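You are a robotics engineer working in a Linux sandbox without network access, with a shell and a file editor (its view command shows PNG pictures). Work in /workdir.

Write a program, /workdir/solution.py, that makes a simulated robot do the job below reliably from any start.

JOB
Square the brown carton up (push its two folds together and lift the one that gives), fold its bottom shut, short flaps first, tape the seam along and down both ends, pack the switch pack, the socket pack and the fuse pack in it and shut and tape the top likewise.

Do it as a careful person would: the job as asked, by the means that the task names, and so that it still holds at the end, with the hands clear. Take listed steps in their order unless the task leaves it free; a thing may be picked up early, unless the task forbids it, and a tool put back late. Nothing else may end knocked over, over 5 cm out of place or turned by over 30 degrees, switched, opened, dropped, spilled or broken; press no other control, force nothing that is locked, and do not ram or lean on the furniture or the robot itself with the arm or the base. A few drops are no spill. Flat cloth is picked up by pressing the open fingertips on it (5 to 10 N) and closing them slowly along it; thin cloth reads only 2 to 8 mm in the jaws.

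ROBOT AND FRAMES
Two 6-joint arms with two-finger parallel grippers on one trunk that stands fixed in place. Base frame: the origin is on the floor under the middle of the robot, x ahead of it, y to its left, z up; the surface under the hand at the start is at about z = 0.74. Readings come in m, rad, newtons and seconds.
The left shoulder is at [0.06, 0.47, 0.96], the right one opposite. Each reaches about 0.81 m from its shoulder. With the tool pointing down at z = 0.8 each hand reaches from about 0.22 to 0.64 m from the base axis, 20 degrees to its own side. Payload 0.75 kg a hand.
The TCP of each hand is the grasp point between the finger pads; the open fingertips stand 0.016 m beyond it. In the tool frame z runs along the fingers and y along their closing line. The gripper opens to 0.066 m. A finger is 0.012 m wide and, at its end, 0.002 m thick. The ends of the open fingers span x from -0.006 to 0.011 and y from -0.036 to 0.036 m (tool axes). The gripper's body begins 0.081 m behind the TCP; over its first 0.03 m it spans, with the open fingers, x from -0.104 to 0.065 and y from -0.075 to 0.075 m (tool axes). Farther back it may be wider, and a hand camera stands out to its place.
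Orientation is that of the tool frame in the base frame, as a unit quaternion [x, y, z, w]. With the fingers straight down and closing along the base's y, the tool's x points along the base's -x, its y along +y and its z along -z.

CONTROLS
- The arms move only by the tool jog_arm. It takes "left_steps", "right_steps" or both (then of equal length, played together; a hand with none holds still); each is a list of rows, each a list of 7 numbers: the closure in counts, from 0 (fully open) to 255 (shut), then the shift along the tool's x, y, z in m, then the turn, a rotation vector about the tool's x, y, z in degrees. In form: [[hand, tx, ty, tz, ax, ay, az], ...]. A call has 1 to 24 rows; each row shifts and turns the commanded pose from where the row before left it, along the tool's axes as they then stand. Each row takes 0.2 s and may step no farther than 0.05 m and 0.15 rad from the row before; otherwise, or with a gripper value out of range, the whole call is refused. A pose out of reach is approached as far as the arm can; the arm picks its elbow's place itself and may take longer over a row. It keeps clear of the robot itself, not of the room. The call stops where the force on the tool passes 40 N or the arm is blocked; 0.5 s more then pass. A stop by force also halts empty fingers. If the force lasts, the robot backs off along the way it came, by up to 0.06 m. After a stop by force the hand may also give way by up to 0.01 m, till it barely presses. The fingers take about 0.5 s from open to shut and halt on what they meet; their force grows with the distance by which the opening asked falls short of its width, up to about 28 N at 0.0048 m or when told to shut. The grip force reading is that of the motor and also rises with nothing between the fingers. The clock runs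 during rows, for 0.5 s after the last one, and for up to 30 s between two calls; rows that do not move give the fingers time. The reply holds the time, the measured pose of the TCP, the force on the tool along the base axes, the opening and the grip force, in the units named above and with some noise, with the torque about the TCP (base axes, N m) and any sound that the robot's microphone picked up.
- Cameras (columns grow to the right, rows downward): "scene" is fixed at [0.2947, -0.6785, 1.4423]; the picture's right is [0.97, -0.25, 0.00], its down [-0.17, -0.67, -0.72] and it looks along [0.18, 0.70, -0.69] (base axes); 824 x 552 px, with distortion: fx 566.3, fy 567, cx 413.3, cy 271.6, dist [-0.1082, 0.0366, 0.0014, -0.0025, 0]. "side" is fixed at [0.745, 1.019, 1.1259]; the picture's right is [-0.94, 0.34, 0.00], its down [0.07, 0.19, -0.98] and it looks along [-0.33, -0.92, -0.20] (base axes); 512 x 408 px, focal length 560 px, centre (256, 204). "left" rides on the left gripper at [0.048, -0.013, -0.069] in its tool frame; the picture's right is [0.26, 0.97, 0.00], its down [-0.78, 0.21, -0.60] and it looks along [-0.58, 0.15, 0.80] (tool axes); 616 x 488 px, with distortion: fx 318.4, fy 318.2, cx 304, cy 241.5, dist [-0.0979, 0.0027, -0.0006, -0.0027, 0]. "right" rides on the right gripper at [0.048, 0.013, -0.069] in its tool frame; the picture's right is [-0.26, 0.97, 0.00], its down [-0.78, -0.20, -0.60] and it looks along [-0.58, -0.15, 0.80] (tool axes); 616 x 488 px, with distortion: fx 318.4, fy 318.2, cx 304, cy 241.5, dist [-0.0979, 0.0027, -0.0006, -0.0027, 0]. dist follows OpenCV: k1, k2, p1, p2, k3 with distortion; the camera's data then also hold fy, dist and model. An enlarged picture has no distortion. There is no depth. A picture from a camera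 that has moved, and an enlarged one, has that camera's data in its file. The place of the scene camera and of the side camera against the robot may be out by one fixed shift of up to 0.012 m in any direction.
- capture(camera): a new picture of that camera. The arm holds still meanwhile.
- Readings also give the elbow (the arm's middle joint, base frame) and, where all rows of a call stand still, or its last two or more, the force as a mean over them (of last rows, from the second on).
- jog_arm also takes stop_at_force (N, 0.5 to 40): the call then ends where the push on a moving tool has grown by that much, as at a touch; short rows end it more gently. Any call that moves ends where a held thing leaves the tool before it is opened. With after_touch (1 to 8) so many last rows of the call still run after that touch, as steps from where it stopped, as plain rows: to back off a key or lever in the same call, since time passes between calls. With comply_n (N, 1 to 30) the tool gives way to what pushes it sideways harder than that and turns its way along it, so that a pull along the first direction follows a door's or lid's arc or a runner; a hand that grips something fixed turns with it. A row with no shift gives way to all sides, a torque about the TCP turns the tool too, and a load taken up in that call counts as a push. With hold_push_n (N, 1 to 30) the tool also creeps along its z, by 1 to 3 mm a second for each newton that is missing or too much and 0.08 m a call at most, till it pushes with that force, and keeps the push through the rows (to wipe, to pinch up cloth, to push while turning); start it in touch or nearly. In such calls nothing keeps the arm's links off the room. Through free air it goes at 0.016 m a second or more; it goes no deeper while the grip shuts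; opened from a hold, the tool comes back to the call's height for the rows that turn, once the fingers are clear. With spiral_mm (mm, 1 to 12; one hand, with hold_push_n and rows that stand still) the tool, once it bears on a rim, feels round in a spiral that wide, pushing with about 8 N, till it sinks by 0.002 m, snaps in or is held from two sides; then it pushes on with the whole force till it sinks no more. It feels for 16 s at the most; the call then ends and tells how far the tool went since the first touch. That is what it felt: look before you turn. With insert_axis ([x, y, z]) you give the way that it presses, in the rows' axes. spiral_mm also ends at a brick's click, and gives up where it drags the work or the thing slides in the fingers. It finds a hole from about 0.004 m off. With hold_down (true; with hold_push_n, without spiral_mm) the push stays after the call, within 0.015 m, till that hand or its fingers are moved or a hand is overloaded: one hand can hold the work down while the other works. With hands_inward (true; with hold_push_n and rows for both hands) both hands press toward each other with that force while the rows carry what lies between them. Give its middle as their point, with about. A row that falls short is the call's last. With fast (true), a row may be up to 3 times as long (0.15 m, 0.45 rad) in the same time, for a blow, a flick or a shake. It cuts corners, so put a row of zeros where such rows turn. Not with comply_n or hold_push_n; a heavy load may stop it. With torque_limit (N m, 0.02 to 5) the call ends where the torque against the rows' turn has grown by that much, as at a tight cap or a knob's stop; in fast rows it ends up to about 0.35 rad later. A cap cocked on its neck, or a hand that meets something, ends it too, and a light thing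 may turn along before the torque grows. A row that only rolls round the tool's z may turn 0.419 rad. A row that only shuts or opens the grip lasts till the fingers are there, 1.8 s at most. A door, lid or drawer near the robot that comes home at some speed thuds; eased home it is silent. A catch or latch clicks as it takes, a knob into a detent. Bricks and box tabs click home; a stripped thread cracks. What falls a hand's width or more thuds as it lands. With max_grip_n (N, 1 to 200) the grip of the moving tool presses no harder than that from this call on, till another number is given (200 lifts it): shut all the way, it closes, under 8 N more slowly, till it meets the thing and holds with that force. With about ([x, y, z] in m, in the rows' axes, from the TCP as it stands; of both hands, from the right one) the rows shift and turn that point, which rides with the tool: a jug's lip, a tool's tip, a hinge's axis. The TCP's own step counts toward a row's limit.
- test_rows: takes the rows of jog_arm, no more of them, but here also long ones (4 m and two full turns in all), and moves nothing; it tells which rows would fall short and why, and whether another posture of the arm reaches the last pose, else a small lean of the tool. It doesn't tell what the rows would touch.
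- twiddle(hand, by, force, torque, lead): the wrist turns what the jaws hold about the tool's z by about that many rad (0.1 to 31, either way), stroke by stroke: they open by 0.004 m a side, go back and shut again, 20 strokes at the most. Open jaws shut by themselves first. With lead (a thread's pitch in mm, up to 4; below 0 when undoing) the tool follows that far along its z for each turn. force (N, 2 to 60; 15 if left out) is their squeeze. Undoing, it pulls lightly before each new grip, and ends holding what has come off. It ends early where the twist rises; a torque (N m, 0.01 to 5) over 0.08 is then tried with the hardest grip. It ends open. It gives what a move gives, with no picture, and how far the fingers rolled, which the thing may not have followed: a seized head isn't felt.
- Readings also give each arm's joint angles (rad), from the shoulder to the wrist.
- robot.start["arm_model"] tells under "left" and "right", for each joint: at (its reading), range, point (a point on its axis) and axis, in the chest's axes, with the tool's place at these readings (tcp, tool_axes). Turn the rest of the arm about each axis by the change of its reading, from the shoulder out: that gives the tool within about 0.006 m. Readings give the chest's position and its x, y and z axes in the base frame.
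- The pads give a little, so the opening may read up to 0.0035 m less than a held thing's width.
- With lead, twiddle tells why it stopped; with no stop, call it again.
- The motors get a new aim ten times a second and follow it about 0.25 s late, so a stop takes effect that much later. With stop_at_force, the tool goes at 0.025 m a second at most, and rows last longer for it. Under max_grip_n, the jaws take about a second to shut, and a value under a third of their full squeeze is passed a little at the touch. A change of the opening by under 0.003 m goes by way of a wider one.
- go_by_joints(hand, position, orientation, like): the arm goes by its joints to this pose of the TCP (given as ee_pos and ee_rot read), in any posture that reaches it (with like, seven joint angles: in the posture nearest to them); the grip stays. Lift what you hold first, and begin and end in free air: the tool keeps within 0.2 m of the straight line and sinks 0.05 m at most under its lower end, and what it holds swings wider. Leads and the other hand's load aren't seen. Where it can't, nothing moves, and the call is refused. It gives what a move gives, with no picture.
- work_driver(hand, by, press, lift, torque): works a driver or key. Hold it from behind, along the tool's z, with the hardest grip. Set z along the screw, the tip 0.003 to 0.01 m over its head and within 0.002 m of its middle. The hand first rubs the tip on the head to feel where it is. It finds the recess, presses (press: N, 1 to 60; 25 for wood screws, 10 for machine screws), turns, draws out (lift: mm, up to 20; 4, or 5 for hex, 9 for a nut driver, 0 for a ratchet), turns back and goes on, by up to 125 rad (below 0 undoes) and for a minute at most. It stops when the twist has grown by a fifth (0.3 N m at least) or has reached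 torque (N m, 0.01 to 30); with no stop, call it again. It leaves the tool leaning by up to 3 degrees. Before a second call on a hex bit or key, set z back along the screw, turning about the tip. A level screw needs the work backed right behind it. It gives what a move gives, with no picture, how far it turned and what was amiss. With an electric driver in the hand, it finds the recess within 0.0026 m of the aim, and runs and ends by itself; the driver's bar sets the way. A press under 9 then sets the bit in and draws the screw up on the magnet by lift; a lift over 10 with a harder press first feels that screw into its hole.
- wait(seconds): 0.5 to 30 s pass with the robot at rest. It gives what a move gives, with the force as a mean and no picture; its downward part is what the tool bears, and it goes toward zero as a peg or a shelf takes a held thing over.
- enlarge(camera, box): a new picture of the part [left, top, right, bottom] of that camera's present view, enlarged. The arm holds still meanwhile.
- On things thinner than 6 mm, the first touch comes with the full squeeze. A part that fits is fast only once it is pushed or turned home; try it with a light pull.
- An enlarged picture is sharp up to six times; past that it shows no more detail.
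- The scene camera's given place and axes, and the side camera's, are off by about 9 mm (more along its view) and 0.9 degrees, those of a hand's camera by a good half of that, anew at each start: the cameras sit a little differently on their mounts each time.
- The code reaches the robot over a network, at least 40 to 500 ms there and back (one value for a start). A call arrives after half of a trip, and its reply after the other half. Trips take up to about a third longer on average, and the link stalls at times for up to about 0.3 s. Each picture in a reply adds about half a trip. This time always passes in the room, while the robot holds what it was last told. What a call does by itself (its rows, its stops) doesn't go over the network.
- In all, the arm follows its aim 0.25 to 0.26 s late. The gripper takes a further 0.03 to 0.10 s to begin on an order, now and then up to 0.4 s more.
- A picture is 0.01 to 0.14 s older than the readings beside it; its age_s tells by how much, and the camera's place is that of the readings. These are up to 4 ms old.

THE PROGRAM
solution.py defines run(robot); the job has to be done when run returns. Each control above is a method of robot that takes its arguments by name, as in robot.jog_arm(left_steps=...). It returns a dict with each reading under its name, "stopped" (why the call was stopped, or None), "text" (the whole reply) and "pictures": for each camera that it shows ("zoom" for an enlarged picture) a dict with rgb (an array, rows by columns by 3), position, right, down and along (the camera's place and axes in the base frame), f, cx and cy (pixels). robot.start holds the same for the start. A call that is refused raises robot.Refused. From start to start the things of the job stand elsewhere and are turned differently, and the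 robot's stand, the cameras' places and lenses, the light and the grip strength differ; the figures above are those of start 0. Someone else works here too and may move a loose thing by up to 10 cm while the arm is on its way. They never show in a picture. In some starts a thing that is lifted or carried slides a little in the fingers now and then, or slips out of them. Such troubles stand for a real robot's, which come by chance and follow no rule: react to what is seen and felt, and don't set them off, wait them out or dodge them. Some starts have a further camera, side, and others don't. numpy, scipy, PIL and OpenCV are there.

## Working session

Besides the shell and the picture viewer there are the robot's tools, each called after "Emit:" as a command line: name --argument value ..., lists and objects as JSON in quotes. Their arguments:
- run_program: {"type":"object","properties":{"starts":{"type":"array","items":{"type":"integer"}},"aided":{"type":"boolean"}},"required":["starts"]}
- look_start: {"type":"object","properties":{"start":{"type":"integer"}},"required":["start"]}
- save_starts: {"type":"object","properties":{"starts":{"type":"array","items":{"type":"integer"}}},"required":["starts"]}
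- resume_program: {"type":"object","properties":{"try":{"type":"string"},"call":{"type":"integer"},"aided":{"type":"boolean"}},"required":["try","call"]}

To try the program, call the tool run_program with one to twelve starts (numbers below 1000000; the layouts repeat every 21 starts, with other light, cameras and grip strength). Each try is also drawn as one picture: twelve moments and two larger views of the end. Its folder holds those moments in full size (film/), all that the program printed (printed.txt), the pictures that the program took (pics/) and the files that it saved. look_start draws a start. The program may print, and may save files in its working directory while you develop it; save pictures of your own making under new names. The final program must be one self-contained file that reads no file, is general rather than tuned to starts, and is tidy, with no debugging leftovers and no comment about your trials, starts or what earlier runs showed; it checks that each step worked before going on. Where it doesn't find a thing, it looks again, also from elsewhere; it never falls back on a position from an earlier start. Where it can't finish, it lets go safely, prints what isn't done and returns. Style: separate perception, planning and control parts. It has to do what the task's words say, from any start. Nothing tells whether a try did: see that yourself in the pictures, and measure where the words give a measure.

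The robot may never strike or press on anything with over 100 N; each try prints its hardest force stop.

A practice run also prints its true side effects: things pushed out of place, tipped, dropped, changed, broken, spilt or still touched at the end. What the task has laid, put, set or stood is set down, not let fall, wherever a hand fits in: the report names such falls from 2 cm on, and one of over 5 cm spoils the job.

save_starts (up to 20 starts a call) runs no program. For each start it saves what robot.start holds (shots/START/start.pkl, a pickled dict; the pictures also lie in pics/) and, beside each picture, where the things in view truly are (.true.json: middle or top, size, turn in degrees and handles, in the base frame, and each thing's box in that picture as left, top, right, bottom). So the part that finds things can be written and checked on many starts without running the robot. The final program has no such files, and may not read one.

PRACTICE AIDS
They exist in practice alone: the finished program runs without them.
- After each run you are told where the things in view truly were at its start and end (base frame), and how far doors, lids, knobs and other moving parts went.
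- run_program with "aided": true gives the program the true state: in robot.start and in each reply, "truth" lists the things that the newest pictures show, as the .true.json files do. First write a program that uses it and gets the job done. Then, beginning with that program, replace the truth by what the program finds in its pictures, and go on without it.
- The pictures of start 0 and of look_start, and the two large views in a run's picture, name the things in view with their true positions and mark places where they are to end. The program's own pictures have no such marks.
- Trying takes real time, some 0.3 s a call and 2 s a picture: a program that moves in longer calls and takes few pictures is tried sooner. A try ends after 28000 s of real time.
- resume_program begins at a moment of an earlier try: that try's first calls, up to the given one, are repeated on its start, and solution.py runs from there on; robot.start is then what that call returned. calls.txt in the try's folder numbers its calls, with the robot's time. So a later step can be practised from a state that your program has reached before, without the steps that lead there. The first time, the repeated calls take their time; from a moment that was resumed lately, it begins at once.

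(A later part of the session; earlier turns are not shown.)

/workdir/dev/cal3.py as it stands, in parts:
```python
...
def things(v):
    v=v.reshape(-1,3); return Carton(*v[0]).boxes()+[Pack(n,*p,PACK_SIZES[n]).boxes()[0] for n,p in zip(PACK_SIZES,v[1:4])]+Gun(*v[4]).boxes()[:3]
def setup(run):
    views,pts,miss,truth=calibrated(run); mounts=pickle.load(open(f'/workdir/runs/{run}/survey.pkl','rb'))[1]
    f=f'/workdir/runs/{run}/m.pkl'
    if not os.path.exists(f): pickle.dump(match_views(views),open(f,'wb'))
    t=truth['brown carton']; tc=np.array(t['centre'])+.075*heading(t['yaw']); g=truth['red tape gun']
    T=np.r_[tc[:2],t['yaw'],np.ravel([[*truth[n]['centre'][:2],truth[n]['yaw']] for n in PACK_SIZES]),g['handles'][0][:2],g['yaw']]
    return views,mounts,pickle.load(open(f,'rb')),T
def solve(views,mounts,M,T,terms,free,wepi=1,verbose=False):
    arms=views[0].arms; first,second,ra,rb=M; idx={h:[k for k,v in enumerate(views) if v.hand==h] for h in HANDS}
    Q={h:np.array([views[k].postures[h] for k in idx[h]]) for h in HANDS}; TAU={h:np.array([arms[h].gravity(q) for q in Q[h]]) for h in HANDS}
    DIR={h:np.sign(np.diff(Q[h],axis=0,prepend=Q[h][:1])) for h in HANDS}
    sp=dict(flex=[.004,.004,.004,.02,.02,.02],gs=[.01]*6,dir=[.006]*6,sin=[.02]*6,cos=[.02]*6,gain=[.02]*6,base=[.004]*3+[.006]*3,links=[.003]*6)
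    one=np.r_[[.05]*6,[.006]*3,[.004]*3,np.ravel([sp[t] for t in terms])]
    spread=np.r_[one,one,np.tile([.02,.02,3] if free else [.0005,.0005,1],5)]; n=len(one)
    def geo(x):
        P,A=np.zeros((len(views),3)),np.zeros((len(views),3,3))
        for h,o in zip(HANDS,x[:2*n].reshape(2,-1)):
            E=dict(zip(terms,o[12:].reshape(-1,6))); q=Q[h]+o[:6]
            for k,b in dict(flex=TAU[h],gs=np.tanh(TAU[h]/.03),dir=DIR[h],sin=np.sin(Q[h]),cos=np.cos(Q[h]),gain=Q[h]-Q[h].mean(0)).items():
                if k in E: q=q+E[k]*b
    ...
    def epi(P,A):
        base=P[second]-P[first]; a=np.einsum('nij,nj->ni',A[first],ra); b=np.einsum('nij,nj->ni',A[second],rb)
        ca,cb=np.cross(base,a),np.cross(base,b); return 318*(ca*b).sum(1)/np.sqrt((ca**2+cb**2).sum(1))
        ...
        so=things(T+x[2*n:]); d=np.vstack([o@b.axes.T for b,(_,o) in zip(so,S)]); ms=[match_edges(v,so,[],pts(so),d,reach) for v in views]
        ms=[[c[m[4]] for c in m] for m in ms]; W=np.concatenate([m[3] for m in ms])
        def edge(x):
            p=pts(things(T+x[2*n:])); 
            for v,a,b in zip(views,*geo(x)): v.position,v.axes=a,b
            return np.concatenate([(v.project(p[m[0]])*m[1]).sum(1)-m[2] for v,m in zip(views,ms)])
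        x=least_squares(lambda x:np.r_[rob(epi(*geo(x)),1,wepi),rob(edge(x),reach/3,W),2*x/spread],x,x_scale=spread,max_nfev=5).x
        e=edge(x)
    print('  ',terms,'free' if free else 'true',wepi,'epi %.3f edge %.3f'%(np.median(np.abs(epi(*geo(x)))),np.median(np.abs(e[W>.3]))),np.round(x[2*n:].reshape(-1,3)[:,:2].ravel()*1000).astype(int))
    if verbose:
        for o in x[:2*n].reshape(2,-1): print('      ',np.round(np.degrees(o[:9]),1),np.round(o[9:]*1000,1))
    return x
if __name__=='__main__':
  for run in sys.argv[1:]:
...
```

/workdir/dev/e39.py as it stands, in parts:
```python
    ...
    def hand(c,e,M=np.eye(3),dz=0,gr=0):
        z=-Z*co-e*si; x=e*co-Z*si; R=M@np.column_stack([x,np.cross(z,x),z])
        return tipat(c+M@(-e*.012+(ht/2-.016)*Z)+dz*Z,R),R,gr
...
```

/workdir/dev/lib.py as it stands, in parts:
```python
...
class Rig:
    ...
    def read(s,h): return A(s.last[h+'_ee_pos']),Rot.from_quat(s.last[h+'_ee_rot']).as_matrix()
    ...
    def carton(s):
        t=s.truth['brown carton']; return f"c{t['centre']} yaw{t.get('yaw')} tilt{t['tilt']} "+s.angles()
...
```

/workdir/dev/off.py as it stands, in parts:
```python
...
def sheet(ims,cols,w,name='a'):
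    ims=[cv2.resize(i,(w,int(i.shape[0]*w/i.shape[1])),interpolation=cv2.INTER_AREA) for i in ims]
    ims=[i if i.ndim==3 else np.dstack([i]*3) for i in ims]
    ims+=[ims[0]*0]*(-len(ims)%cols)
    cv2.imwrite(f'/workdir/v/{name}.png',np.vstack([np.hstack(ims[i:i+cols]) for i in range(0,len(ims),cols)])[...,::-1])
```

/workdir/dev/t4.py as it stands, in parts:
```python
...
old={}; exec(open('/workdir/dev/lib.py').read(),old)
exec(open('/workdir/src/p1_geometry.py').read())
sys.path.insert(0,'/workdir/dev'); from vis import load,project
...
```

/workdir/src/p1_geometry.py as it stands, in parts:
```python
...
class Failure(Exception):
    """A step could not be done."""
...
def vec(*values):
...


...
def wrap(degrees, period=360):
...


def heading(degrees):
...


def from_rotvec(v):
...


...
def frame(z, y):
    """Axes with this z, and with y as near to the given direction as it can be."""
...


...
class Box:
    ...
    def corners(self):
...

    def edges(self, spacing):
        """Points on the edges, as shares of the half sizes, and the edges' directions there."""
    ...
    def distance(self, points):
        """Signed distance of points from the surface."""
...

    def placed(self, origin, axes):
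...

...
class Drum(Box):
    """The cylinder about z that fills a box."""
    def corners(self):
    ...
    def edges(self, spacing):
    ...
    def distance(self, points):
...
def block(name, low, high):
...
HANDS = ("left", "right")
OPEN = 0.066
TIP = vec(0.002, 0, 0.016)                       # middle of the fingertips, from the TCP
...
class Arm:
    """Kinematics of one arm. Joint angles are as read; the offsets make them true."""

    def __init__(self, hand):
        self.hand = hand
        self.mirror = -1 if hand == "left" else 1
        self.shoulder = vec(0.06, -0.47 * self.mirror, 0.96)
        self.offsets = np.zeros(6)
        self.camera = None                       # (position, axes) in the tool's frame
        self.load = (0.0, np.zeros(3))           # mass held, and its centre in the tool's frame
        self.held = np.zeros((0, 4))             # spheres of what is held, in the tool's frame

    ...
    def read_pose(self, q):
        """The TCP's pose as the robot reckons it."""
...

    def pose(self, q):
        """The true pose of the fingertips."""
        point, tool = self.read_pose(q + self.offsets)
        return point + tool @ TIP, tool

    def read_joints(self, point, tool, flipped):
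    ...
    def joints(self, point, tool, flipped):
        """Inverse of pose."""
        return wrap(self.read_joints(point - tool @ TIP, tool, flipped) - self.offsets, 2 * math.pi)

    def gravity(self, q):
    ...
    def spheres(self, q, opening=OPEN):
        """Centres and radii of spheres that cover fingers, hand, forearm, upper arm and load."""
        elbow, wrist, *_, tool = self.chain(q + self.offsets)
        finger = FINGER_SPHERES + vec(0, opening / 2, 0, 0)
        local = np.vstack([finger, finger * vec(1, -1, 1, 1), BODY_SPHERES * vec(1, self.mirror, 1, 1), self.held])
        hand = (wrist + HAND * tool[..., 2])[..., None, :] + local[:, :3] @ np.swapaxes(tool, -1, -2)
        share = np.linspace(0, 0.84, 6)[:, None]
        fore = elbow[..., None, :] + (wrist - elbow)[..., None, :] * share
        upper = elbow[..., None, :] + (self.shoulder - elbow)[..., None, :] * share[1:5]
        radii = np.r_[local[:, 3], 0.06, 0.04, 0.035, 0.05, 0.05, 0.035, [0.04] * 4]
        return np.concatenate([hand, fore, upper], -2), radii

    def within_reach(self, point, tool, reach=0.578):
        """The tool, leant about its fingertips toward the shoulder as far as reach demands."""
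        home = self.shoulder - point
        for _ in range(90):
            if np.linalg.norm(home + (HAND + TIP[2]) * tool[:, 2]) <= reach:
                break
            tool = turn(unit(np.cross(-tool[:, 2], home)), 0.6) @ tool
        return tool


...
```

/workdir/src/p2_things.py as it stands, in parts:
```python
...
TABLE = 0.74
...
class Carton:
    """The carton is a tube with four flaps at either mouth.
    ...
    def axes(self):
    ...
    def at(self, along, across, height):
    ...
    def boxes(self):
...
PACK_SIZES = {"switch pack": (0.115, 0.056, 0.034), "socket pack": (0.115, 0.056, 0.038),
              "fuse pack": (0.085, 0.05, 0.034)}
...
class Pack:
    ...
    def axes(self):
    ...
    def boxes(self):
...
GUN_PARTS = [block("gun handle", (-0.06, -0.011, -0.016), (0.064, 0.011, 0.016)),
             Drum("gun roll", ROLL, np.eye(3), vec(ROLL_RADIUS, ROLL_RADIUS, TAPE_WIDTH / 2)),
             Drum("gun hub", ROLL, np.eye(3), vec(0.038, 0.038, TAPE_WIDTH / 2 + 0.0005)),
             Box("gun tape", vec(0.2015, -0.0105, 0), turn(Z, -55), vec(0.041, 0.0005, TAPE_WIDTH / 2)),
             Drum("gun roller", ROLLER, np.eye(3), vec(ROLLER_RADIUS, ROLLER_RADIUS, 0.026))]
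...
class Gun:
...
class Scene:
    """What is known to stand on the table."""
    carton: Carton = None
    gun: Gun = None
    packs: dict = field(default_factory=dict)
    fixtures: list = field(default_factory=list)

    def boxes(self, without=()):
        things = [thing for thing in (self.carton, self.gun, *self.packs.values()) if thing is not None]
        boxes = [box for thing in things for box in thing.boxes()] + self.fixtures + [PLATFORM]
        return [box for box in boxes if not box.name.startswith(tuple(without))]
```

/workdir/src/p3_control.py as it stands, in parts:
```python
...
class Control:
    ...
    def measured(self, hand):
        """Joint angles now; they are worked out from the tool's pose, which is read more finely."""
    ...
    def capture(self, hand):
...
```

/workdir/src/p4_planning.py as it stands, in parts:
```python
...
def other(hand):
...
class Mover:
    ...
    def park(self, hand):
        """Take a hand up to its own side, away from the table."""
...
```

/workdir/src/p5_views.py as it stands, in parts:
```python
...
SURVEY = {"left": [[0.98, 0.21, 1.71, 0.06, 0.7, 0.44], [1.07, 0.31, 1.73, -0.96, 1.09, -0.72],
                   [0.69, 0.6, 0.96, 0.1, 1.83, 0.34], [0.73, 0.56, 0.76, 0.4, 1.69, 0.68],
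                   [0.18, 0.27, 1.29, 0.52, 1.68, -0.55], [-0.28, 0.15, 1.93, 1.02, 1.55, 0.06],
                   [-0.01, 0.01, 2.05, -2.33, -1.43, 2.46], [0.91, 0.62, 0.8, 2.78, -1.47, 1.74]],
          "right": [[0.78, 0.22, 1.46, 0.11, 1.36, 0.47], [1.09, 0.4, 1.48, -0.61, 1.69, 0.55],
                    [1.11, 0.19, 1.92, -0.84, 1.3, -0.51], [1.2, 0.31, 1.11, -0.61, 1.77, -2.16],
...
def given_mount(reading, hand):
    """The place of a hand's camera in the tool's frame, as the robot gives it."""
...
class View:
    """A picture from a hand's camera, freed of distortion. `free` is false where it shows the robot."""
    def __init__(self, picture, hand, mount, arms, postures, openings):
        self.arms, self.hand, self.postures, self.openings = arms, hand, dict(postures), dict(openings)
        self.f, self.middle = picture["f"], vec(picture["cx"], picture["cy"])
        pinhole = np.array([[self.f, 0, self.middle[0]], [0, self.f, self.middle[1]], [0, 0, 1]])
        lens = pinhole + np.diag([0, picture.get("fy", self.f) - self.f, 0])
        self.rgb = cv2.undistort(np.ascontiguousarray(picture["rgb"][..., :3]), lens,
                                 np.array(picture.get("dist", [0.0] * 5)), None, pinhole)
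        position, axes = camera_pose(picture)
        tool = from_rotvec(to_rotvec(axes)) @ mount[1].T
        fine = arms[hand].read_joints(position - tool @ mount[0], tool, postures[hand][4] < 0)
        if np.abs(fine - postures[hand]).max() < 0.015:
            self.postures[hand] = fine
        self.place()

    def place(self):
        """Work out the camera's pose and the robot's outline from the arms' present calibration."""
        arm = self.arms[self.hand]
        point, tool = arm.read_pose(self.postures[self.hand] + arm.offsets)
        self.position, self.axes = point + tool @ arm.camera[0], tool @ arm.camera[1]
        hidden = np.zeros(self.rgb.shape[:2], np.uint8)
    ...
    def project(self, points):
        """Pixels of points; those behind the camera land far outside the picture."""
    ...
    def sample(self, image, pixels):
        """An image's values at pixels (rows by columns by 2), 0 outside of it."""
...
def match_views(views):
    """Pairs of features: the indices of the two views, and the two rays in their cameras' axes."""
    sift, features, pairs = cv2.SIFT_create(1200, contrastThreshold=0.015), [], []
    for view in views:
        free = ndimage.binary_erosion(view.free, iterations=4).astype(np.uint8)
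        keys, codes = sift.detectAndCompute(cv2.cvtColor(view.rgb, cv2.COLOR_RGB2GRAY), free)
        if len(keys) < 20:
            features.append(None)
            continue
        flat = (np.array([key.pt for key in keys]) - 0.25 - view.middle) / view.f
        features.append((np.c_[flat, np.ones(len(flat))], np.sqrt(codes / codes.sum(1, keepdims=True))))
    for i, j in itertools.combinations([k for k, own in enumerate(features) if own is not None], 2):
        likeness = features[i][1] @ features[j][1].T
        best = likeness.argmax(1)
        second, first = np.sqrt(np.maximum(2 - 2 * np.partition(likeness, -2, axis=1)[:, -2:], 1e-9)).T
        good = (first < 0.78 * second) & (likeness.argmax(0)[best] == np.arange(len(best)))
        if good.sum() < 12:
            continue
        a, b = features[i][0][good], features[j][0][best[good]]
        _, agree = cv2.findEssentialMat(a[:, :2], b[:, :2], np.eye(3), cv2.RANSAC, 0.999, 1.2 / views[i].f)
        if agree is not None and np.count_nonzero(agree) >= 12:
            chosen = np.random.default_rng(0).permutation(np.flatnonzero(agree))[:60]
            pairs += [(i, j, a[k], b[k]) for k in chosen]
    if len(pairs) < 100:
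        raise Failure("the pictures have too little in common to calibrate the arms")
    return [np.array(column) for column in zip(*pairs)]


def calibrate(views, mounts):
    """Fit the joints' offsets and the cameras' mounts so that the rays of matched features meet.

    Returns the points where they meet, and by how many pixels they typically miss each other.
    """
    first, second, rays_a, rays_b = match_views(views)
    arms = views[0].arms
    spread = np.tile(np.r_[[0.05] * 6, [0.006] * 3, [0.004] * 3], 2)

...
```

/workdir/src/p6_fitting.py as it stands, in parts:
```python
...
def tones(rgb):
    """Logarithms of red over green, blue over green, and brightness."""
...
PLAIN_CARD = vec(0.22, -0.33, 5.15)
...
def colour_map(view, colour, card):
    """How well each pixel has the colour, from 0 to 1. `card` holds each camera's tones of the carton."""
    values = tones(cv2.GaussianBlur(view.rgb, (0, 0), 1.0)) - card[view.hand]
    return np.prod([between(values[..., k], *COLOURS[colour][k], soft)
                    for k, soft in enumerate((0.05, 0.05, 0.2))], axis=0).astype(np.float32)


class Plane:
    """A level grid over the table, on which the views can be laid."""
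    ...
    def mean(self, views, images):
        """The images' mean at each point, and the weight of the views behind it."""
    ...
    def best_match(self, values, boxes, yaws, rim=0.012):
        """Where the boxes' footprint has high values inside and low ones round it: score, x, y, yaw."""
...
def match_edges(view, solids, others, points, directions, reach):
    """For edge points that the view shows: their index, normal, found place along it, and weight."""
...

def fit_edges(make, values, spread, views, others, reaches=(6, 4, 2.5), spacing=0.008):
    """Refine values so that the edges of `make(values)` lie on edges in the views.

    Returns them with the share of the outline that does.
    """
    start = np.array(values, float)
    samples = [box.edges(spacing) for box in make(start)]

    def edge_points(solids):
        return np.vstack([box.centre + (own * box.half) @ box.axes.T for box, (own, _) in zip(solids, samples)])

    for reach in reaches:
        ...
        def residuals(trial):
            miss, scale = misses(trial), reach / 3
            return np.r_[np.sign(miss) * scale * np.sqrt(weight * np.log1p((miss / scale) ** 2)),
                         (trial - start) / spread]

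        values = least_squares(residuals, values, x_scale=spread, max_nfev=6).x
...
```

```bash
cd /workdir && cat > dev/cal4.py <<'E'
src=open('/workdir/dev/cal3.py').read(); exec(src[:src.index("if __name__")])
def freeposes(views,M,T):
    first,second,ra,rb=M; P0=np.array([v.position for v in views]); A0=np.array([v.axes for v in views]); n=len(views)*6
    spread=np.r_[np.tile([.02]*3+[.04]*3,len(views)),np.tile([.0003,.0003,.6],5),[.01,.01]]; x=np.zeros(len(spread))
    left=np.array([v.hand=='left' for v in views])
    def geo(x):
        y=x[:n].reshape(-1,6); return P0+y[:,:3],from_rotvec(y[:,3:])@A0
    def epi(x):
        P,A=geo(x); s=np.ones((len(views),3)); s[:,2]+=np.where(left,x[-2],x[-1])*INTR
        base=P[second]-P[first]; a=np.einsum('nij,nj->ni',A[first],ra*s[first]); b=np.einsum('nij,nj->ni',A[second],rb*s[second])
        ca,cb=np.cross(base,a),np.cross(base,b); return 318*(ca*b).sum(1)/np.sqrt((ca**2+cb**2).sum(1))
    S=[b.edges(.012) for b in things(T)]
    pts=lambda so:np.vstack([b.centre+(o*b.half)@b.axes.T for b,(o,_) in zip(so,S)])
    rob=lambda m,s,w:np.sign(m)*s*np.sqrt(w*np.log1p((m/s)**2))
    for reach in (14,8,4,3):
        so=things(T+x[n:-2]); d=np.vstack([o@b.axes.T for b,(_,o) in zip(so,S)]); ms=[match_edges(v,so,[],pts(so),d,reach) for v in views]
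        ms=[[c[m[4]] for c in m] for m in ms]; W=np.concatenate([m[3] for m in ms])
        def edge(x):
            p=pts(things(T+x[n:-2]))
            for v,a,b in zip(views,*geo(x)): v.position,v.axes=a,b; v.f=318.4*(1+INTR*x[-2 if v.hand=='left' else -1])
            return np.concatenate([(v.project(p[m[0]])*m[1]).sum(1)-m[2] for v,m in zip(views,ms)])
        x=least_squares(lambda x:np.r_[rob(epi(x),1,.5),rob(edge(x),reach/3,W),x/spread],x,x_scale=spread,max_nfev=5).x
        e=edge(x)
    print('epi %.3f edge %.3f'%(np.median(np.abs(epi(x))),np.median(np.abs(e[W>.3]))),'f',x[-2:]*100)
    return geo(x),x[:n].reshape(-1,6)
INTR=1
for run in sys.argv[1:]:
    views,mounts,M,T=setup(run); print(run)
    (P,A),y=freeposes(views,M,T)
    for v,r in zip(views,y): print('  ',v.hand[0],np.round(r[:3]*1000,1),np.round(np.degrees(r[3:]),2),np.round(v.postures[v.hand],1))
    pickle.dump([(v.hand,v.postures[v.hand],p,a,mounts[v.hand]) for v,p,a in zip(views,P,A)],open(f'/workdir/runs/{run}/poses.pkl','wb'))
E
export OMP_NUM_THREADS=1 OPENBLAS_NUM_THREADS=1; (python3 dev/cal4.py 058_start9 059_start11 > /tmp/o1 2>&1 &  python3 dev/cal4.py 059_start16 057_start19 058_start15 > /tmp/o2 2>&1; wait); cat /tmp/o1; grep -v "^   [lr]" /tmp/o2
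```

```text
058_start9
epi 0.283 edge 0.440 f [ 0.003 -0.488]
   l [ 2.5 -5.1  1.2] [ 0.43 -0.78 -0.61] [0.9 0.4 1.3 0.  1.5 0.9]
   r [ 3.1 -2.8  3.2] [-0.12  0.06 -0.55] [ 0.4  0.   1.6 -0.   1.5  0.4]
   l [ 5.6 -3.3 -2.3] [ 0.13 -0.84 -0.72] [1.  0.2 1.7 0.1 0.7 0.5]
   l [ 4.8 -6.6  3.6] [ 0.7  -0.58 -0.61] [ 1.1  0.3  1.7 -1.   1.1 -0.7]
   l [ 3.7 -5.6  3.4] [ 0.33 -0.72 -0.51] [0.7 0.6 1.  0.1 1.8 0.3]
   l [ 2.8 -4.2  1. ] [ 0.04 -0.61 -0.62] [0.7 0.6 0.8 0.4 1.7 0.7]
   l [ 4.9 -7.1  2.4] [ 0.32 -0.84 -0.56] [ 0.2  0.3  1.3  0.5  1.7 -0.5]
   l [ 4.3 -7.5  3.3] [ 0.27 -0.84 -0.58] [-0.3  0.2  1.9  1.   1.6  0.1]
   l [ 6.1 -5.6 -0.8] [ 0.02 -0.85 -0.57] [-0.   0.   2.1 -2.3 -1.4  2.5]
   l [ 2.5 -5.   1.3] [ 0.02 -0.76 -0.68] [ 0.9  0.6  0.8  2.8 -1.5  1.7]
   r [ 3.5 -1.4  1.8] [-0.14 -0.19 -0.7 ] [0.8 0.2 1.5 0.1 1.4 0.5]
   r [ 4.7 -3.8  2.3] [ 0.1  -0.17 -0.61] [ 1.1  0.4  1.5 -0.6  1.7  0.6]
   r [ 3.2 -5.8 -1.4] [ 0.46 -0.47 -0.39] [ 1.1  0.2  1.9 -0.8  1.3 -0.5]
   r [ 2.1 -2.9 -0.3] [-0.06 -0.41 -0.76] [ 1.2  0.3  1.1 -0.6  1.8 -2.2]
   r [ 3.  -1.  -0.1] [-0.17 -0.29 -0.81] [ 1.   0.8  0.9 -0.9  2.  -1.4]
   r [-4.1 -4.8  1.4] [-0.04 -0.71 -0.65] [ 0.4  0.4  0.9 -0.4  2.  -1.7]
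   r [-1.3 -1.8  1.5] [-0.09 -0.39 -0.79] [-0.   0.1  1.6  0.6  1.6 -0.4]
   r [-1.8 -0.8  1.4] [-0.26 -0.36 -0.76] [-0.2  0.1  1.9 -2.1 -1.4 -2.3]
059_start11
epi 0.265 edge 0.420 f [-0.695 -0.119]
   l [-4.2 -1.  -3.3] [-0.14  0.11  0.56] [ 0.9  0.2  1.5 -0.   1.5  0.9]
   r [-5.2  4.3 -2.6] [-0.6  -0.16  0.03] [0.9 0.3 1.3 0.  1.6 0.9]
   l [-3.6 -0.5 -1.5] [-0.34  0.22  0.3 ] [1.  0.2 1.7 0.1 0.7 0.4]
   l [-5.5 -1.8 -4.3] [-0.13 -0.    0.51] [ 1.1  0.3  1.7 -1.   1.1 -0.7]
   l [-6.9 -0.6 -5.8] [-0.06 -0.31  0.53] [0.7 0.6 1.  0.1 1.8 0.3]
   l [-4.2  1.5 -4.5] [-0.46  0.01  0.36] [0.7 0.6 0.7 0.4 1.7 0.7]
   l [-8.6 -2.1 -5.7] [-0.19 -0.21  0.6 ] [ 0.2  0.3  1.3  0.5  1.7 -0.5]
   l [-10.3  -3.4  -5.8] [ 0.01 -0.32  0.58] [-0.3  0.2  1.9  1.   1.6  0.1]
   l [-7.5 -3.3 -3.1] [-0.08  0.08  0.48] [-0.   0.   2.  -2.3 -1.4  2.5]
   l [-6.2  0.5 -4. ] [-0.31 -0.06  0.45] [ 0.9  0.6  0.8  2.8 -1.5  1.7]
   r [-4.9  4.4 -1.7] [-0.5  -0.16 -0.01] [0.8 0.2 1.5 0.1 1.4 0.5]
   r [-5.6  3.9 -2. ] [-0.74 -0.18 -0.02] [ 1.1  0.4  1.5 -0.6  1.7  0.6]
   r [-6.   4.  -3.2] [-0.69 -0.44  0.02] [ 1.1  0.2  1.9 -0.8  1.3 -0.5]
   r [-4.7  3.9 -2.1] [-0.48  0.02  0.11] [ 1.2  0.3  1.1 -0.6  1.8 -2.2]
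   r [-7.8  6.9 -5.4] [-1.12 -0.52  0.03] [ 1.   0.8  0.9 -0.8  2.  -1.4]
   r [-11.6   5.4   0.5] [-0.53 -0.87  0.14] [ 0.4  0.4  0.9 -0.4  2.  -1.7]
   r [-6.1  3.8  0.2] [-0.25 -0.08 -0.08] [-0.   0.1  1.5  0.6  1.6 -0.4]
   r [-6.7  2.3 -3. ] [ 0.03 -0.26  0.01] [-0.2  0.1  1.9 -2.1 -1.5 -2.3]
059_start16
epi 0.240 edge 0.337 f [-0.398  0.756]
057_start19
epi 0.241 edge 0.356 f [-0.328  0.284]
058_start15
epi 0.246 edge 0.378 f [-0.234 -0.318]
```

```bash
cd /workdir && sed -i 's/base=\[.004\]\*3+\[.006\]\*3/base=[.005]*3+[.012]*3/' dev/cal3.py && cat > /tmp/t.py <<'E'
src=open('/workdir/dev/cal3.py').read(); exec(src[:src.index("if __name__")])
for run in sys.argv[1:]:
    a=setup(run); print(run,len(a[2][0]))
    for terms,free in ((['base'],0),(['base','flex'],0),(['base','dir'],0),(['base','gain'],0),(['base','gs'],0),(['base','links'],0),(['base','sin','cos'],0)): solve(*a,terms,free,.5,verbose=terms in(['base','flex'],['base','dir']))
E
export OMP_NUM_THREADS=1 OPENBLAS_NUM_THREADS=1; (python3 /tmp/t.py 058_start9 059_start11 > /tmp/o1 2>&1 &  python3 /tmp/t.py 059_start16 057_start19 > /tmp/o2 2>&1; wait); cat /tmp/o1 /tmp/o2
```

```text
058_start9 5286
   ['base'] true 0.5 epi 0.380 edge 0.517 [1 0 0 0 0 0 0 0 0 0]
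   ['base', 'flex'] true 0.5 epi 0.368 edge 0.514 [1 0 0 0 0 0 0 0 0 0]
       [ 0.9  0.8  0.  -3.2  2.  -0.9 -0.4  0.3  0. ] [ -0.6  -4.9  -0.7   8.6  -2.2  -0.7   1.5 -12.9  -0.9  -0.   -0.1   1.2   3.7  -2.2  15.6]
       [ 0.1 -0.8  0.7 -0.3 -0.2  2.3 -0.4 -0.2  0. ] [ -0.1   0.2  -4.5   1.4   0.8  -2.9  -0.2  -0.4   0.1   0.    1.8  -2.   -6.9  -7.7 -12.7]
   ['base', 'dir'] true 0.5 epi 0.362 edge 0.527 [0 0 0 0 0 0 0 0 0 0]
       [ 0.9  0.6  0.3 -3.2  1.9 -0.9 -0.5  0.3  0. ] [ -0.9  -5.    0.1   8.3  -2.   -1.2   0.5 -11.1  -0.9   0.1  -0.1   0.2  -0.2  -0.5   0. ]
       [ 0.1  0.6 -0.3 -0.3 -0.3  2.4 -0.4 -0.3  0. ] [-0.1 -0.1 -1.5 -1.3  0.1  1.  -0.7 -6.5  0.1 -1.2  0.5  0.3 -0.7 -0.1 -0.1]
   ['base', 'gain'] true 0.5 epi 0.362 edge 0.522 [1 0 0 0 0 0 0 0 0 0]
   ['base', 'gs'] true 0.5 epi 0.380 edge 0.523 [1 0 0 0 0 0 0 0 0 0]
   ['base', 'links'] true 0.5 epi 0.365 edge 0.509 [1 0 0 0 0 0 0 0 0 0]
   ['base', 'sin', 'cos'] true 0.5 epi 0.355 edge 0.499 [1 0 0 0 0 0 0 0 0 0]
059_start11 5306
   ['base'] true 0.5 epi 0.284 edge 0.569 [1 0 0 0 0 0 0 0 0 0]
   ['base', 'flex'] true 0.5 epi 0.263 edge 0.543 [1 0 0 0 0 0 0 0 0 0]
       [-0.   0.1 -0.8 -0.3 -1.2 -0.3 -0.3 -0.6  0. ] [-0.1  0.2 -2.8 -8.  -3.1 -4.2 -3.4  1.9  0.   0.   0.3 -0.5  0.2 -0.6 -7.4]
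       [ 1.2 -0.3  0.9 -3.9 -1.9  1.4 -0.2 -0.5  0. ] [-1.3 -2.8  2.4 -4.4  3.  -1.9 -2.8 -8.   1.2  0.   0.7 -2.4  0.2 -3.3 16.5]
   ['base', 'dir'] true 0.5 epi 0.270 edge 0.534 [1 0 0 0 0 0 0 0 0 0]
       [ 0.   0.2 -0.9 -0.3 -1.2 -0.2 -0.3 -0.6  0. ] [-0.  -0.  -2.8 -7.9 -3.  -4.8 -3.8  0.3 -0.   0.2  0.4 -0.1 -0.4  0.  -0.3]
       [ 1.1 -0.1  0.5 -3.9 -2.   1.4 -0.2 -0.5  0. ] [-1.4 -2.6  2.7 -5.2  3.3 -1.7 -3.3 -8.7  1.2 -0.   1.1  0.2  0.1 -0.2  0.4]
   ['base', 'gain'] true 0.5 epi 0.276 edge 0.549 [1 0 0 0 0 0 0 0 0 0]
   ['base', 'gs'] true 0.5 epi 0.271 edge 0.559 [1 0 0 0 0 0 0 0 0 0]
   ['base', 'links'] true 0.5 epi 0.277 edge 0.560 [1 0 0 0 0 0 0 0 0 0]
   ['base', 'sin', 'cos'] true 0.5 epi 0.261 edge 0.527 [ 1  0  0  0  0  0  0  0 -1  0]
059_start16 4411
   ['base'] true 0.5 epi 0.287 edge 0.417 [0 0 0 0 0 0 0 0 0 0]
   ['base', 'flex'] true 0.5 epi 0.268 edge 0.395 [ 0  0  0  0  0  0  0 -1  0  0]
       [ 1.1  0.1 -0.1 -3.1 -1.7  0.6 -0.2 -0.2 -0. ] [-0.1 -1.   2.8 -5.2 -0.2 -1.3  7.5 -0.  -1.1 -0.  -0.1 -1.8 -2.1 -2.9 -5.7]
       [-1.4  0.5 -0.   4.   3.7 -0.7 -0.1 -0.7 -0. ] [ 4.8  1.1  1.5  7.8 -3.4  1.2  6.  -0.1 -1.4  0.  -1.  -3.5  7.   6.8  3.6]
   ['base', 'dir'] true 0.5 epi 0.278 edge 0.397 [ 0  0  0  0  0  0  0 -1  0  0]
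       [ 1.1 -0.  -0.3 -3.1 -1.6  0.6 -0.2 -0.2 -0. ] [-0.2 -1.3  2.7 -4.6 -0.4 -1.7  5.   0.3 -1.1  0.4  0.7  0.1 -0.1  0.3  0.2]
       [-1.4 -0.1 -0.6  4.1  3.7 -0.6 -0.  -0.7 -0. ] [ 5.2  1.6 -0.4  8.8 -3.7 -0.5  3.5  3.4 -1.4 -0.1 -0.4  0.7  0.6 -0.1 -0.2]
   ['base', 'gain'] true 0.5 epi 0.273 edge 0.411 [ 0  0  0  0  0  0  0 -1  0  0]
   ['base', 'gs'] true 0.5 epi 0.278 edge 0.396 [0 0 0 0 0 0 0 0 0 0]
   ['base', 'links'] true 0.5 epi 0.274 edge 0.400 [ 0  0  0  0  0  0  0 -1  0  0]
   ['base', 'sin', 'cos'] true 0.5 epi 0.267 edge 0.388 [ 0  0  0  0  0  0  0 -1  0  0]
057_start19 5202
   ['base'] true 0.5 epi 0.315 edge 0.444 [0 0 0 0 0 0 0 0 0 0]
   ['base', 'flex'] true 0.5 epi 0.288 edge 0.413 [0 0 0 0 0 0 0 0 0 0]
       [ 1.3 -0.5  0.6 -5.3  0.8  2.7  0.  -0.5 -0. ] [  3.3  -0.2  -5.4  -0.2  -6.2  -4.7  11.2  -1.1  -1.3   0.    0.2  -2.3 -14.2  -6.2 -21.5]
       [-0.7  0.4  0.2  2.5  1.5  0.1 -0.3 -0.1 -0. ] [-2.9 -0.3 -4.6  2.7 -2.7 -2.5  3.7 -9.9 -0.7 -0.  -0.2 -1.2 -1.1 -0.2  5.8]
   ['base', 'dir'] true 0.5 epi 0.287 edge 0.416 [0 0 0 0 0 0 0 0 0 0]
       [ 1.5  0.2 -0.  -5.2  0.7  3.  -0.1 -0.4 -0. ] [ 3.  -1.2 -2.4  0.4 -3.3 -2.8  4.6 -7.9 -1.5  0.2  0.9  0.5 -1.1 -1.2  1.4]
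       [-0.6  0.4 -0.1  2.5  1.5  0.2 -0.3 -0.1 -0. ] [ -2.7  -0.3  -5.    3.2  -2.6  -2.    2.5 -10.1  -0.6   0.    0.    0.4   0.2   0.2   0.5]
   ['base', 'gain'] true 0.5 epi 0.266 edge 0.372 [0 0 0 0 0 0 0 0 0 0]
   ['base', 'gs'] true 0.5 epi 0.287 edge 0.437 [0 0 0 0 0 0 0 0 0 0]
   ['base', 'links'] true 0.5 epi 0.285 edge 0.429 [ 0  0  0  0  0  1  0  0  0 -1]
   ['base', 'sin', 'cos'] true 0.5 epi 0.258 edge 0.366 [0 0 0 0 0 0 0 0 0 0]
```

```bash
cd /workdir
python3 - <<'E'
s=open('src/p1_geometry.py').read()
s=s.replace('''    """Kinematics of one arm. Joint angles are as read; the offsets make them true."""''','''    """Kinematics of one arm. Joint angles are as read; offsets and seat make poses true."""''')
s=s.replace('''        self.offsets = np.zeros(6)
''','''        self.offsets = np.zeros(6)
        self.seat = (np.zeros(3), np.eye(3))     # shift and turn of the whole arm on the trunk
''')
s=s.replace('''    def pose(self, q):
        """The true pose of the fingertips."""
        point, tool = self.read_pose(q + self.offsets)
        return point + tool @ TIP, tool
''','''    def seated(self, points):
        return self.shoulder + self.seat[0] + (points - self.shoulder) @ self.seat[1].T

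    def pose(self, q, at=TIP):
        """The true pose of the fingertips, or of another point of the tool."""
        point, tool = self.read_pose(q + self.offsets)
        return self.seated(point + tool @ at), self.seat[1] @ tool
''')
s=s.replace('''        """Inverse of pose."""
        return''','''        """Inverse of pose."""
        point, tool = self.shoulder + (point - self.shoulder - self.seat[0]) @ self.seat[1], self.seat[1].T @ tool
        return''')
s=s.replace("return np.concatenate([hand, fore, upper], -2), radii","return self.seated(np.concatenate([hand, fore, upper], -2)), radii")
s=s.replace("home = self.shoulder - point","home = self.shoulder + self.seat[0] - point")
open('src/p1_geometry.py','w').write(s)

s=open('src/p5_views.py').read()
s=s.replace('''        self.place()

    def place(self):
        """Work out the camera's pose and the robot's outline from the arms' present calibration."""
        arm = self.arms[self.hand]
        point, tool = arm.read_pose(self.postures[self.hand] + arm.offsets)
''','''        self.colours = {}
        self.place()

    def place(self):
        """Work out the camera's pose and the robot's outline from the arms' present calibration."""
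        arm = self.arms[self.hand]
        point, tool = arm.pose(self.postures[self.hand], at=np.zeros(3))
''')
s=s[:s.index("def calibrate(views")]+'''def softened(misses, scale, weights=1.0):
    """Residuals whose squares grow only slowly for misses beyond the scale."""
    return np.sign(misses) * scale * np.sqrt(weights * np.log1p((misses / scale) ** 2))


class Calibration:
    """Joint offsets, arm seats and camera mounts under which the rays of matched features meet."""

    SPREAD = np.tile(np.r_[[0.05] * 6, [0.005] * 3, [0.01] * 2, [0.004] * 3, [0.007] * 3], 2)

    def __init__(self, views, mounts):
        self.views, self.mounts = views, mounts
        self.first, self.second, *self.rays = match_views(views)
        self.values = np.zeros(len(self.SPREAD))
        for scale in (12, 3, 1):
            self.values = least_squares(self.residuals, self.values, x_scale=self.SPREAD, max_nfev=12,
                                        args=(scale,)).x
        self.adopt(self.values)

    def apply(self, values):
        for hand, own in zip(HANDS, values.reshape(2, -1)):
            arm, views = self.views[0].arms[hand], [view for view in self.views if view.hand == hand]
            arm.offsets, arm.seat = own[:6], (own[6:9], from_rotvec([*own[9:11], 0]))
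            arm.camera = self.mounts[hand][0] + own[11:14], from_rotvec(own[14:]) @ self.mounts[hand][1]
            poses = arm.pose(np.array([view.postures[hand] for view in views]), at=arm.camera[0])
            for view, position, tool in zip(views, *poses):
                view.position, view.axes = position, tool @ arm.camera[1]

    def adopt(self, values):
        self.values = values
        self.apply(values)
        for view in self.views:
            view.place()

    def ray_pairs(self):
        positions, axes = (np.array(own) for own in zip(*((view.position, view.axes) for view in self.views)))
        a, b = (np.einsum("nij,nj->ni", axes[index], rays) for index, rays in zip((self.first, self.second), self.rays))
        return positions[self.first], positions[self.second] - positions[self.first], a, b

    def misses(self):
        """By how many pixels the rays of each pair miss each other."""
        _, base, a, b = self.ray_pairs()
        across_a, across_b = np.cross(base, a), np.cross(base, b)
        return self.views[0].f * (across_a * b).sum(1) / np.sqrt((across_a ** 2 + across_b ** 2).sum(1))

    def residuals(self, values, scale=1.0):
        self.apply(values)
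        return np.r_[softened(self.misses(), scale, 0.5), 2 * values / self.SPREAD]

    def points(self):
        """Where the rays meet."""
        origin, base, a, b = self.ray_pairs()
        normal = np.cross(a, b)
        depth = (np.cross(base, b) * normal).sum(1) / np.maximum((normal ** 2).sum(1), 1e-9)
        sound = (np.abs(self.misses()) < 1) & (depth > 0.1) & (np.linalg.norm(normal, axis=1) > 0.15)
        return (origin + depth[:, None] * a)[sound]
'''
s=s.replace("np.partition(likeness, -2, axis=1)[:, -2:], 1e-9)).T","two_best(likeness), 1e-9))")
s=s.replace('''        second, first = np.sqrt(np.maximum(2 - 2 * two_best(likeness), 1e-9))
        good = (first < 0.78 * second) & (likeness.argmax(0)[best] == np.arange(len(best)))
''','''        rows = np.arange(len(best))
        nearest = likeness[rows, best]
        mutual = nearest >= likeness.max(0)[best]
        likeness[rows, best] = 0
        good = mutual & (1 - nearest < 0.6 * (1 - likeness.max(1)))
''').replace("0.999, 1.2 / views[i].f)","0.99, 1.2 / views[i].f, 300)")
open('src/p5_views.py','w').write(s)

s=open('src/p6_fitting.py').read()
s=s.replace("reaches=(6, 4, 2.5), spacing=0.008):","reaches=(6, 4, 2.5), spacing=0.008, further=None):")
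s=s.replace('''    Returns them with the share of the outline that does.''','''    Returns them with the share of the outline that does. `further(values)` gives more residuals.''')
s=s.replace('''            miss, scale = misses(trial), reach / 3
            return np.r_[np.sign(miss) * scale * np.sqrt(weight * np.log1p((miss / scale) ** 2)),
                         (trial - start) / spread]
''','''            return np.r_[softened(misses(trial), reach / 3, weight), (trial - start) / spread,
                         further(trial) if further else ()]
''')
s=s.replace('''    values = tones(cv2.GaussianBlur(view.rgb, (0, 0), 1.0)) - card[view.hand]
''','''    values = tones(cv2.GaussianBlur(view.rgb, (0, 0), 1.0)) - card[view.hand]
''')
open('src/p6_fitting.py','w').write(s)
s=open('src/p5_views.py').read().replace("        self.colours = {}\n",""); open('src/p5_views.py','w').write(s)
E
cat > src/p7_eyes.py <<'E'


# ======================================================================================
# Perception: finding the things
# ======================================================================================

# Before the survey, everything low over the table or far out on it counts as taken.
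UNSEEN = [block("unseen", (0.2, -0.8, 0.7), (1, 0.6, 0.86)), block("unseen", (0.66, -0.8, 0.7), (1, 0.6, 1.2))]


def leaflet_box(points):
    """The space that the slanted leaflet at the back of the table takes, from points seen on it."""
    points = points[(points[:, 2] > 0.79) & (points[:, 2] < 1.1) & (points[:, 0] > 0.55) & (np.abs(points[:, 1]) < 0.5)]
    if len(points) < 60:
        return block("leaflet", (0.7, -0.45, TABLE), (1, 0.4, 1.05))
    on = np.ones(len(points), bool)
    for tolerance in (0.08, 0.03, 0.012, 0.006):
        middle = np.median(points[on], axis=0)
        normal = np.linalg.svd(points[on] - middle, full_matrices=False)[2][2]
        on = np.abs((points - middle) @ normal) < tolerance
    axes = frame(normal * np.sign(normal[0]), Z)
    across = np.percentile((points[on] - middle) @ axes[:, 0], (0.5, 99.5)) + (-0.03, 0.03)
    foot = (TABLE - middle[2]) / axes[2, 1]
    return block("leaflet", (across[0], foot, -0.003), (across[1], foot + 0.33, 0.1)).placed(middle, axes)


class Eyes:
    """Takes pictures with the hands' cameras and keeps the scene up to date from them."""

    def __init__(self, control, mover, scene):
        self.control, self.mover, self.planner, self.scene = control, mover, mover.planner, scene
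        self.mounts = {hand: given_mount(control.reading, hand) for hand in HANDS}
        self.card = {hand: PLAIN_CARD for hand in HANDS}
        for hand in HANDS:
            control.arms[hand].camera = self.mounts[hand]

    def take(self, hand):
        control = self.control
        return View(control.capture(hand), hand, self.mounts[hand], control.arms,
                    {own: control.measured(own) for own in HANDS}, control.opening)

    def maps(self, views, colour):
        return [colour_map(view, colour, self.card) for view in views]

    def spot(self, views, colour, height, boxes, yaws, plane=None):
        """The best place for a footprint of that colour at that height: score, x, y, yaw."""
        plane = plane or Plane(height)
        return plane.best_match(plane.mean(views, self.maps(views, colour))[0], boxes, yaws)

    def survey(self):
        """Look the table over, calibrate the arms by it and find everything."""
        self.scene.fixtures, views = UNSEEN, []
        for attempt in range(3):
            for hand in HANDS:
                self.mover.park(other(hand))
                for posture in SURVEY[hand]:
                    varied = np.array(posture) + attempt * vec(0.06, -0.04, 0, 0, -0.08, 0.25)
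                    self.mover.reach(hand, varied, hold=2, settle=False)
                    views.append(self.take(hand))
            if self.study(views[-24:]):
                return
        raise Failure("not all of the things were found on the table")

    def study(self, views):
        calibration = Calibration(views, self.mounts)
        flat = Carton(0, 0, 0)
        found = [self.spot(views, "card", 0.75, [block("", (-0.185, -0.125, -1), (0.185, 0.125, 1))],
                           range(-140, -39, 4), Plane(0.75, 0.006))]
        self.learn_card(views, Carton(*found[0][1:]))
        found += [self.spot(views, name, TABLE + size[2], Pack(name, 0, 0, 0, size).boxes(), range(0, 180, 6))
                  for name, size in PACK_SIZES.items()]
        found.append(self.spot(views, "red", TABLE + 0.049, [GUN_PARTS[0], GUN_PARTS[2]], range(-180, 180, 4)))
        if min(score for score, *_ in found) < 0.3 or np.median(np.abs(calibration.misses())) > 1:
            return False
        count = len(calibration.values)

        def make(values):
            calibration.apply(values[:count])
            carton, *packs, gun = values[count:].reshape(-1, 3)
            self.scene.carton, self.scene.gun = Carton(*carton), Gun(*gun)
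            self.scene.packs = {name: Pack(name, *place, size) for (name, size), place in zip(PACK_SIZES.items(), packs)}
            return self.scene.boxes(without=("unseen", "platform", "leaflet", "beyond"))

        values, support = fit_edges(make, np.r_[calibration.values, np.array(found)[:, 1:].ravel()],
                                    np.r_[Calibration.SPREAD, [0.02, 0.02, 5] * len(found)], views, [],
                                    reaches=(10, 6, 4, 2.5), spacing=0.012,
                                    further=lambda trial: calibration.residuals(trial[:count]))
        make(values)
        calibration.adopt(values[:count])
        self.scene.table = self.table_outline(views)
        right_edge = self.scene.table[:, 1].min()
        self.scene.fixtures = [leaflet_box(calibration.points()),
                               block("beyond", (0.6, -1.2, TABLE), (1.2, right_edge - 0.03, 1.1))]
        self.support = support
        return support > 0.5

    def learn_card(self, views, carton):
        """Colours are judged against that of the carton, as each camera sees it."""
        points = np.array([[carton.at(along, carton.rise, height) for along in np.linspace(-0.14, 0.14, 15)]
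                           for height in np.linspace(-0.1, 0.1, 11)])
        for hand in HANDS:
            seen = np.vstack([view.sample(view.rgb, view.project(points))[
                view.sample(view.free.astype(np.uint8), view.project(points)) > 0]
                for view in views if view.hand == hand])
            if len(seen) > 30:
                self.card[hand] = np.median(tones(seen), axis=0)

    def table_outline(self, views):
        """A convex polygon round the things that is known to be table top."""
        plane = Plane(TABLE)
        wood = plane.mean(views, self.maps(views, "table"))[0] > 0.5
        things = [*self.scene.packs.values(), self.scene.gun]
        gaps = np.min([box.distance(plane.points) for thing in things for box in thing.boxes()], axis=0)
        labels, _ = ndimage.label(ndimage.binary_opening(wood, iterations=3))
        near = np.unique(labels[(gaps < 0.04) & (labels > 0)])
        inside = np.isin(labels, near) | (gaps < 0.002)
        return cv2.convexHull(plane.points[inside][:, :2].astype(np.float32))[:, 0]
E
sed -i 's/^    fixtures: list = field(default_factory=list)/&\n    table: np.ndarray = None                     # outline of the table top/' src/p2_things.py
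cat > dev/st.py <<'E'
exec(open('/workdir/dev/off.py').read())
out=[]
for run in sys.argv[1:]:
    views,mounts,truth=survey(run); e=Eyes.__new__(Eyes); e.mounts=mounts; e.card={h:PLAIN_CARD for h in HANDS}; e.scene=S=Scene(); t0=time.time()
    ok=e.study(views); t=truth['brown carton']; tc=np.array(t['centre'])+.075*heading(t['yaw']); g=truth['red tape gun']
    T=np.array([[*tc[:2],t['yaw']]]+[[*truth[n]['centre'][:2],truth[n]['yaw']] for n in PACK_SIZES]+[[*g['handles'][0][:2],g['yaw']]])
    F=np.array([[o.x,o.y,o.yaw] for o in (S.carton,*S.packs.values(),S.gun)]); a,b=F[:4,:2]@[1,1j],T[:4,:2]@[1,1j]
    r=np.exp(1j*np.angle(((b-b.mean())*(a-a.mean()).conj()).sum())); d=((F[:,:2]@[1,1j]-a.mean())*r+b.mean()-T[:,:2]@[1,1j])*1000
    print(run,ok,'%.2f %.0fs'%(e.support,time.time()-t0),'common',np.round((a.mean()-b.mean())*1000),'%.1f'%np.degrees(np.angle(r)),'rest',np.round(d,1),np.round(wrap(F[:,2]+np.degrees(np.angle(r))-T[:,2],180),1))
    def gun(v):
        P=[block('',(v[0],-v[2],-.016),(v[1],v[2],.016)),Drum('',vec(v[3],v[4],v[9]),np.eye(3),vec(v[5],v[5],.024)),Drum('',vec(v[3],v[4],v[9]),np.eye(3),vec(v[6],v[6],.0245)),Drum('',vec(v[7],v[8],0),np.eye(3),vec(.0125,.0125,.026))]
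        o=(T[4,:2]@[1,1j]-b.mean())/r+a.mean(); G=Gun(o.real,o.imag,T[4,2]-np.degrees(np.angle(r))); return [x.placed(G.centre,G.axes) for x in P]
    print('   ',np.round(fit_edges(gun,vec(-.06,.064,.011,.132,.029,.055,.038,.236,-.0325,0),np.full(10,.005),views,[],spacing=.004)[0]*1000,1))
    pickle.dump((S.carton.__dict__,S.gun.__dict__,[p.__dict__ for p in S.packs.values()],[f.__dict__ for f in S.fixtures],S.table),open(f'/workdir/runs/{run}/scene.pkl','wb'))
    pl=Plane(TABLE,.002); im=np.dstack([pl.mean(views,[v.rgb[...,k].astype('f4') for v in views])[0] for k in range(3)]).astype('u1')
    px=lambda p:np.round((p[:,:2]-pl.points[0,0,:2])/.002).astype(np.int32)
    cv2.polylines(im,[px(S.table)],True,(0,255,255))
    for b in S.boxes(): cv2.polylines(im,[cv2.convexHull(px(b.corners()))],True,(255,0,255))
    w=pl.mean(views,e.maps(views,'table'))[0]
    out+=[im[::-1],(np.dstack([w]*3)*255).astype('u1')[::-1]]
sheet(out,6,280,'s%d'%len(sys.argv))
E
export OMP_NUM_THREADS=1 OPENBLAS_NUM_THREADS=1; (python3 dev/st.py 058_start9 059_start11 > /tmp/o1 2>&1 &  python3 dev/st.py 059_start16 057_start19 058_start15 > /tmp/o2 2>&1; wait); cat /tmp/o1 /tmp/o2; python3 -c "
import cv2,numpy as np
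cv2.imwrite('v/a.png',np.vstack([cv2.imread('v/s3.png'),cv2.imread('v/s4.png')]))"
```

```text
058_start9 True 0.81 36s common (-2+5j) -0.8 rest [ 0.2-0.4j -0.2+0.4j -0. +0.3j  0.1-0.3j -3.9-0.5j] [-0.5 -0.1 -0.  -0.9 -1.6]
    [-60.3  66.6  10.1 127.8  25.4  54.   38.  232.  -35.1   0.8]
059_start11 True 0.84 27s common (8-2j) -0.0 rest [-0. -0.2j  0.4+0.1j  0. +0.3j -0.4-0.2j -3.3+1.3j] [ 0.2 -0.6  0.1 -0.6 -0.8]
    [-60.1  66.8  10.9 127.7  28.1  53.9  38.1 232.6 -31.5   0.6]
059_start16 True 0.85 30s common (-4-3j) 0.9 rest [ 0.5-1.j  -0. +0.9j -0.2+0.3j -0.3-0.1j -2.8-0.7j] [ 0.1 -0.7  0.4 -0.1 -1.2]
    [-58.2  69.9   9.3 129.5  26.6  54.4  38.1 234.8 -33.6   0.5]
057_start19 True 0.85 34s common (-1+3j) 0.0 rest [ 0.1-0.1j -0.2+0.j   0.4+0.2j -0.2-0.1j -2.6-0.3j] [-0.  -0.   0.4  0.1 -1.1]
    [-59.6  67.8  10.2 128.6  26.5  54.   38.1 233.8 -33.7   1. ]
058_start15 True 0.82 29s common (-1+2j) -0.5 rest [ 0.2-0.2j -0.7+0.5j  0.4-0.2j  0. -0.1j -3.7-0.9j] [ 0.1  0.  -0.   0.1 -1. ]
    [-60.6  68.2  10.  128.1  27.1  54.2  38.1 233.6 -33.9   1.1]
```

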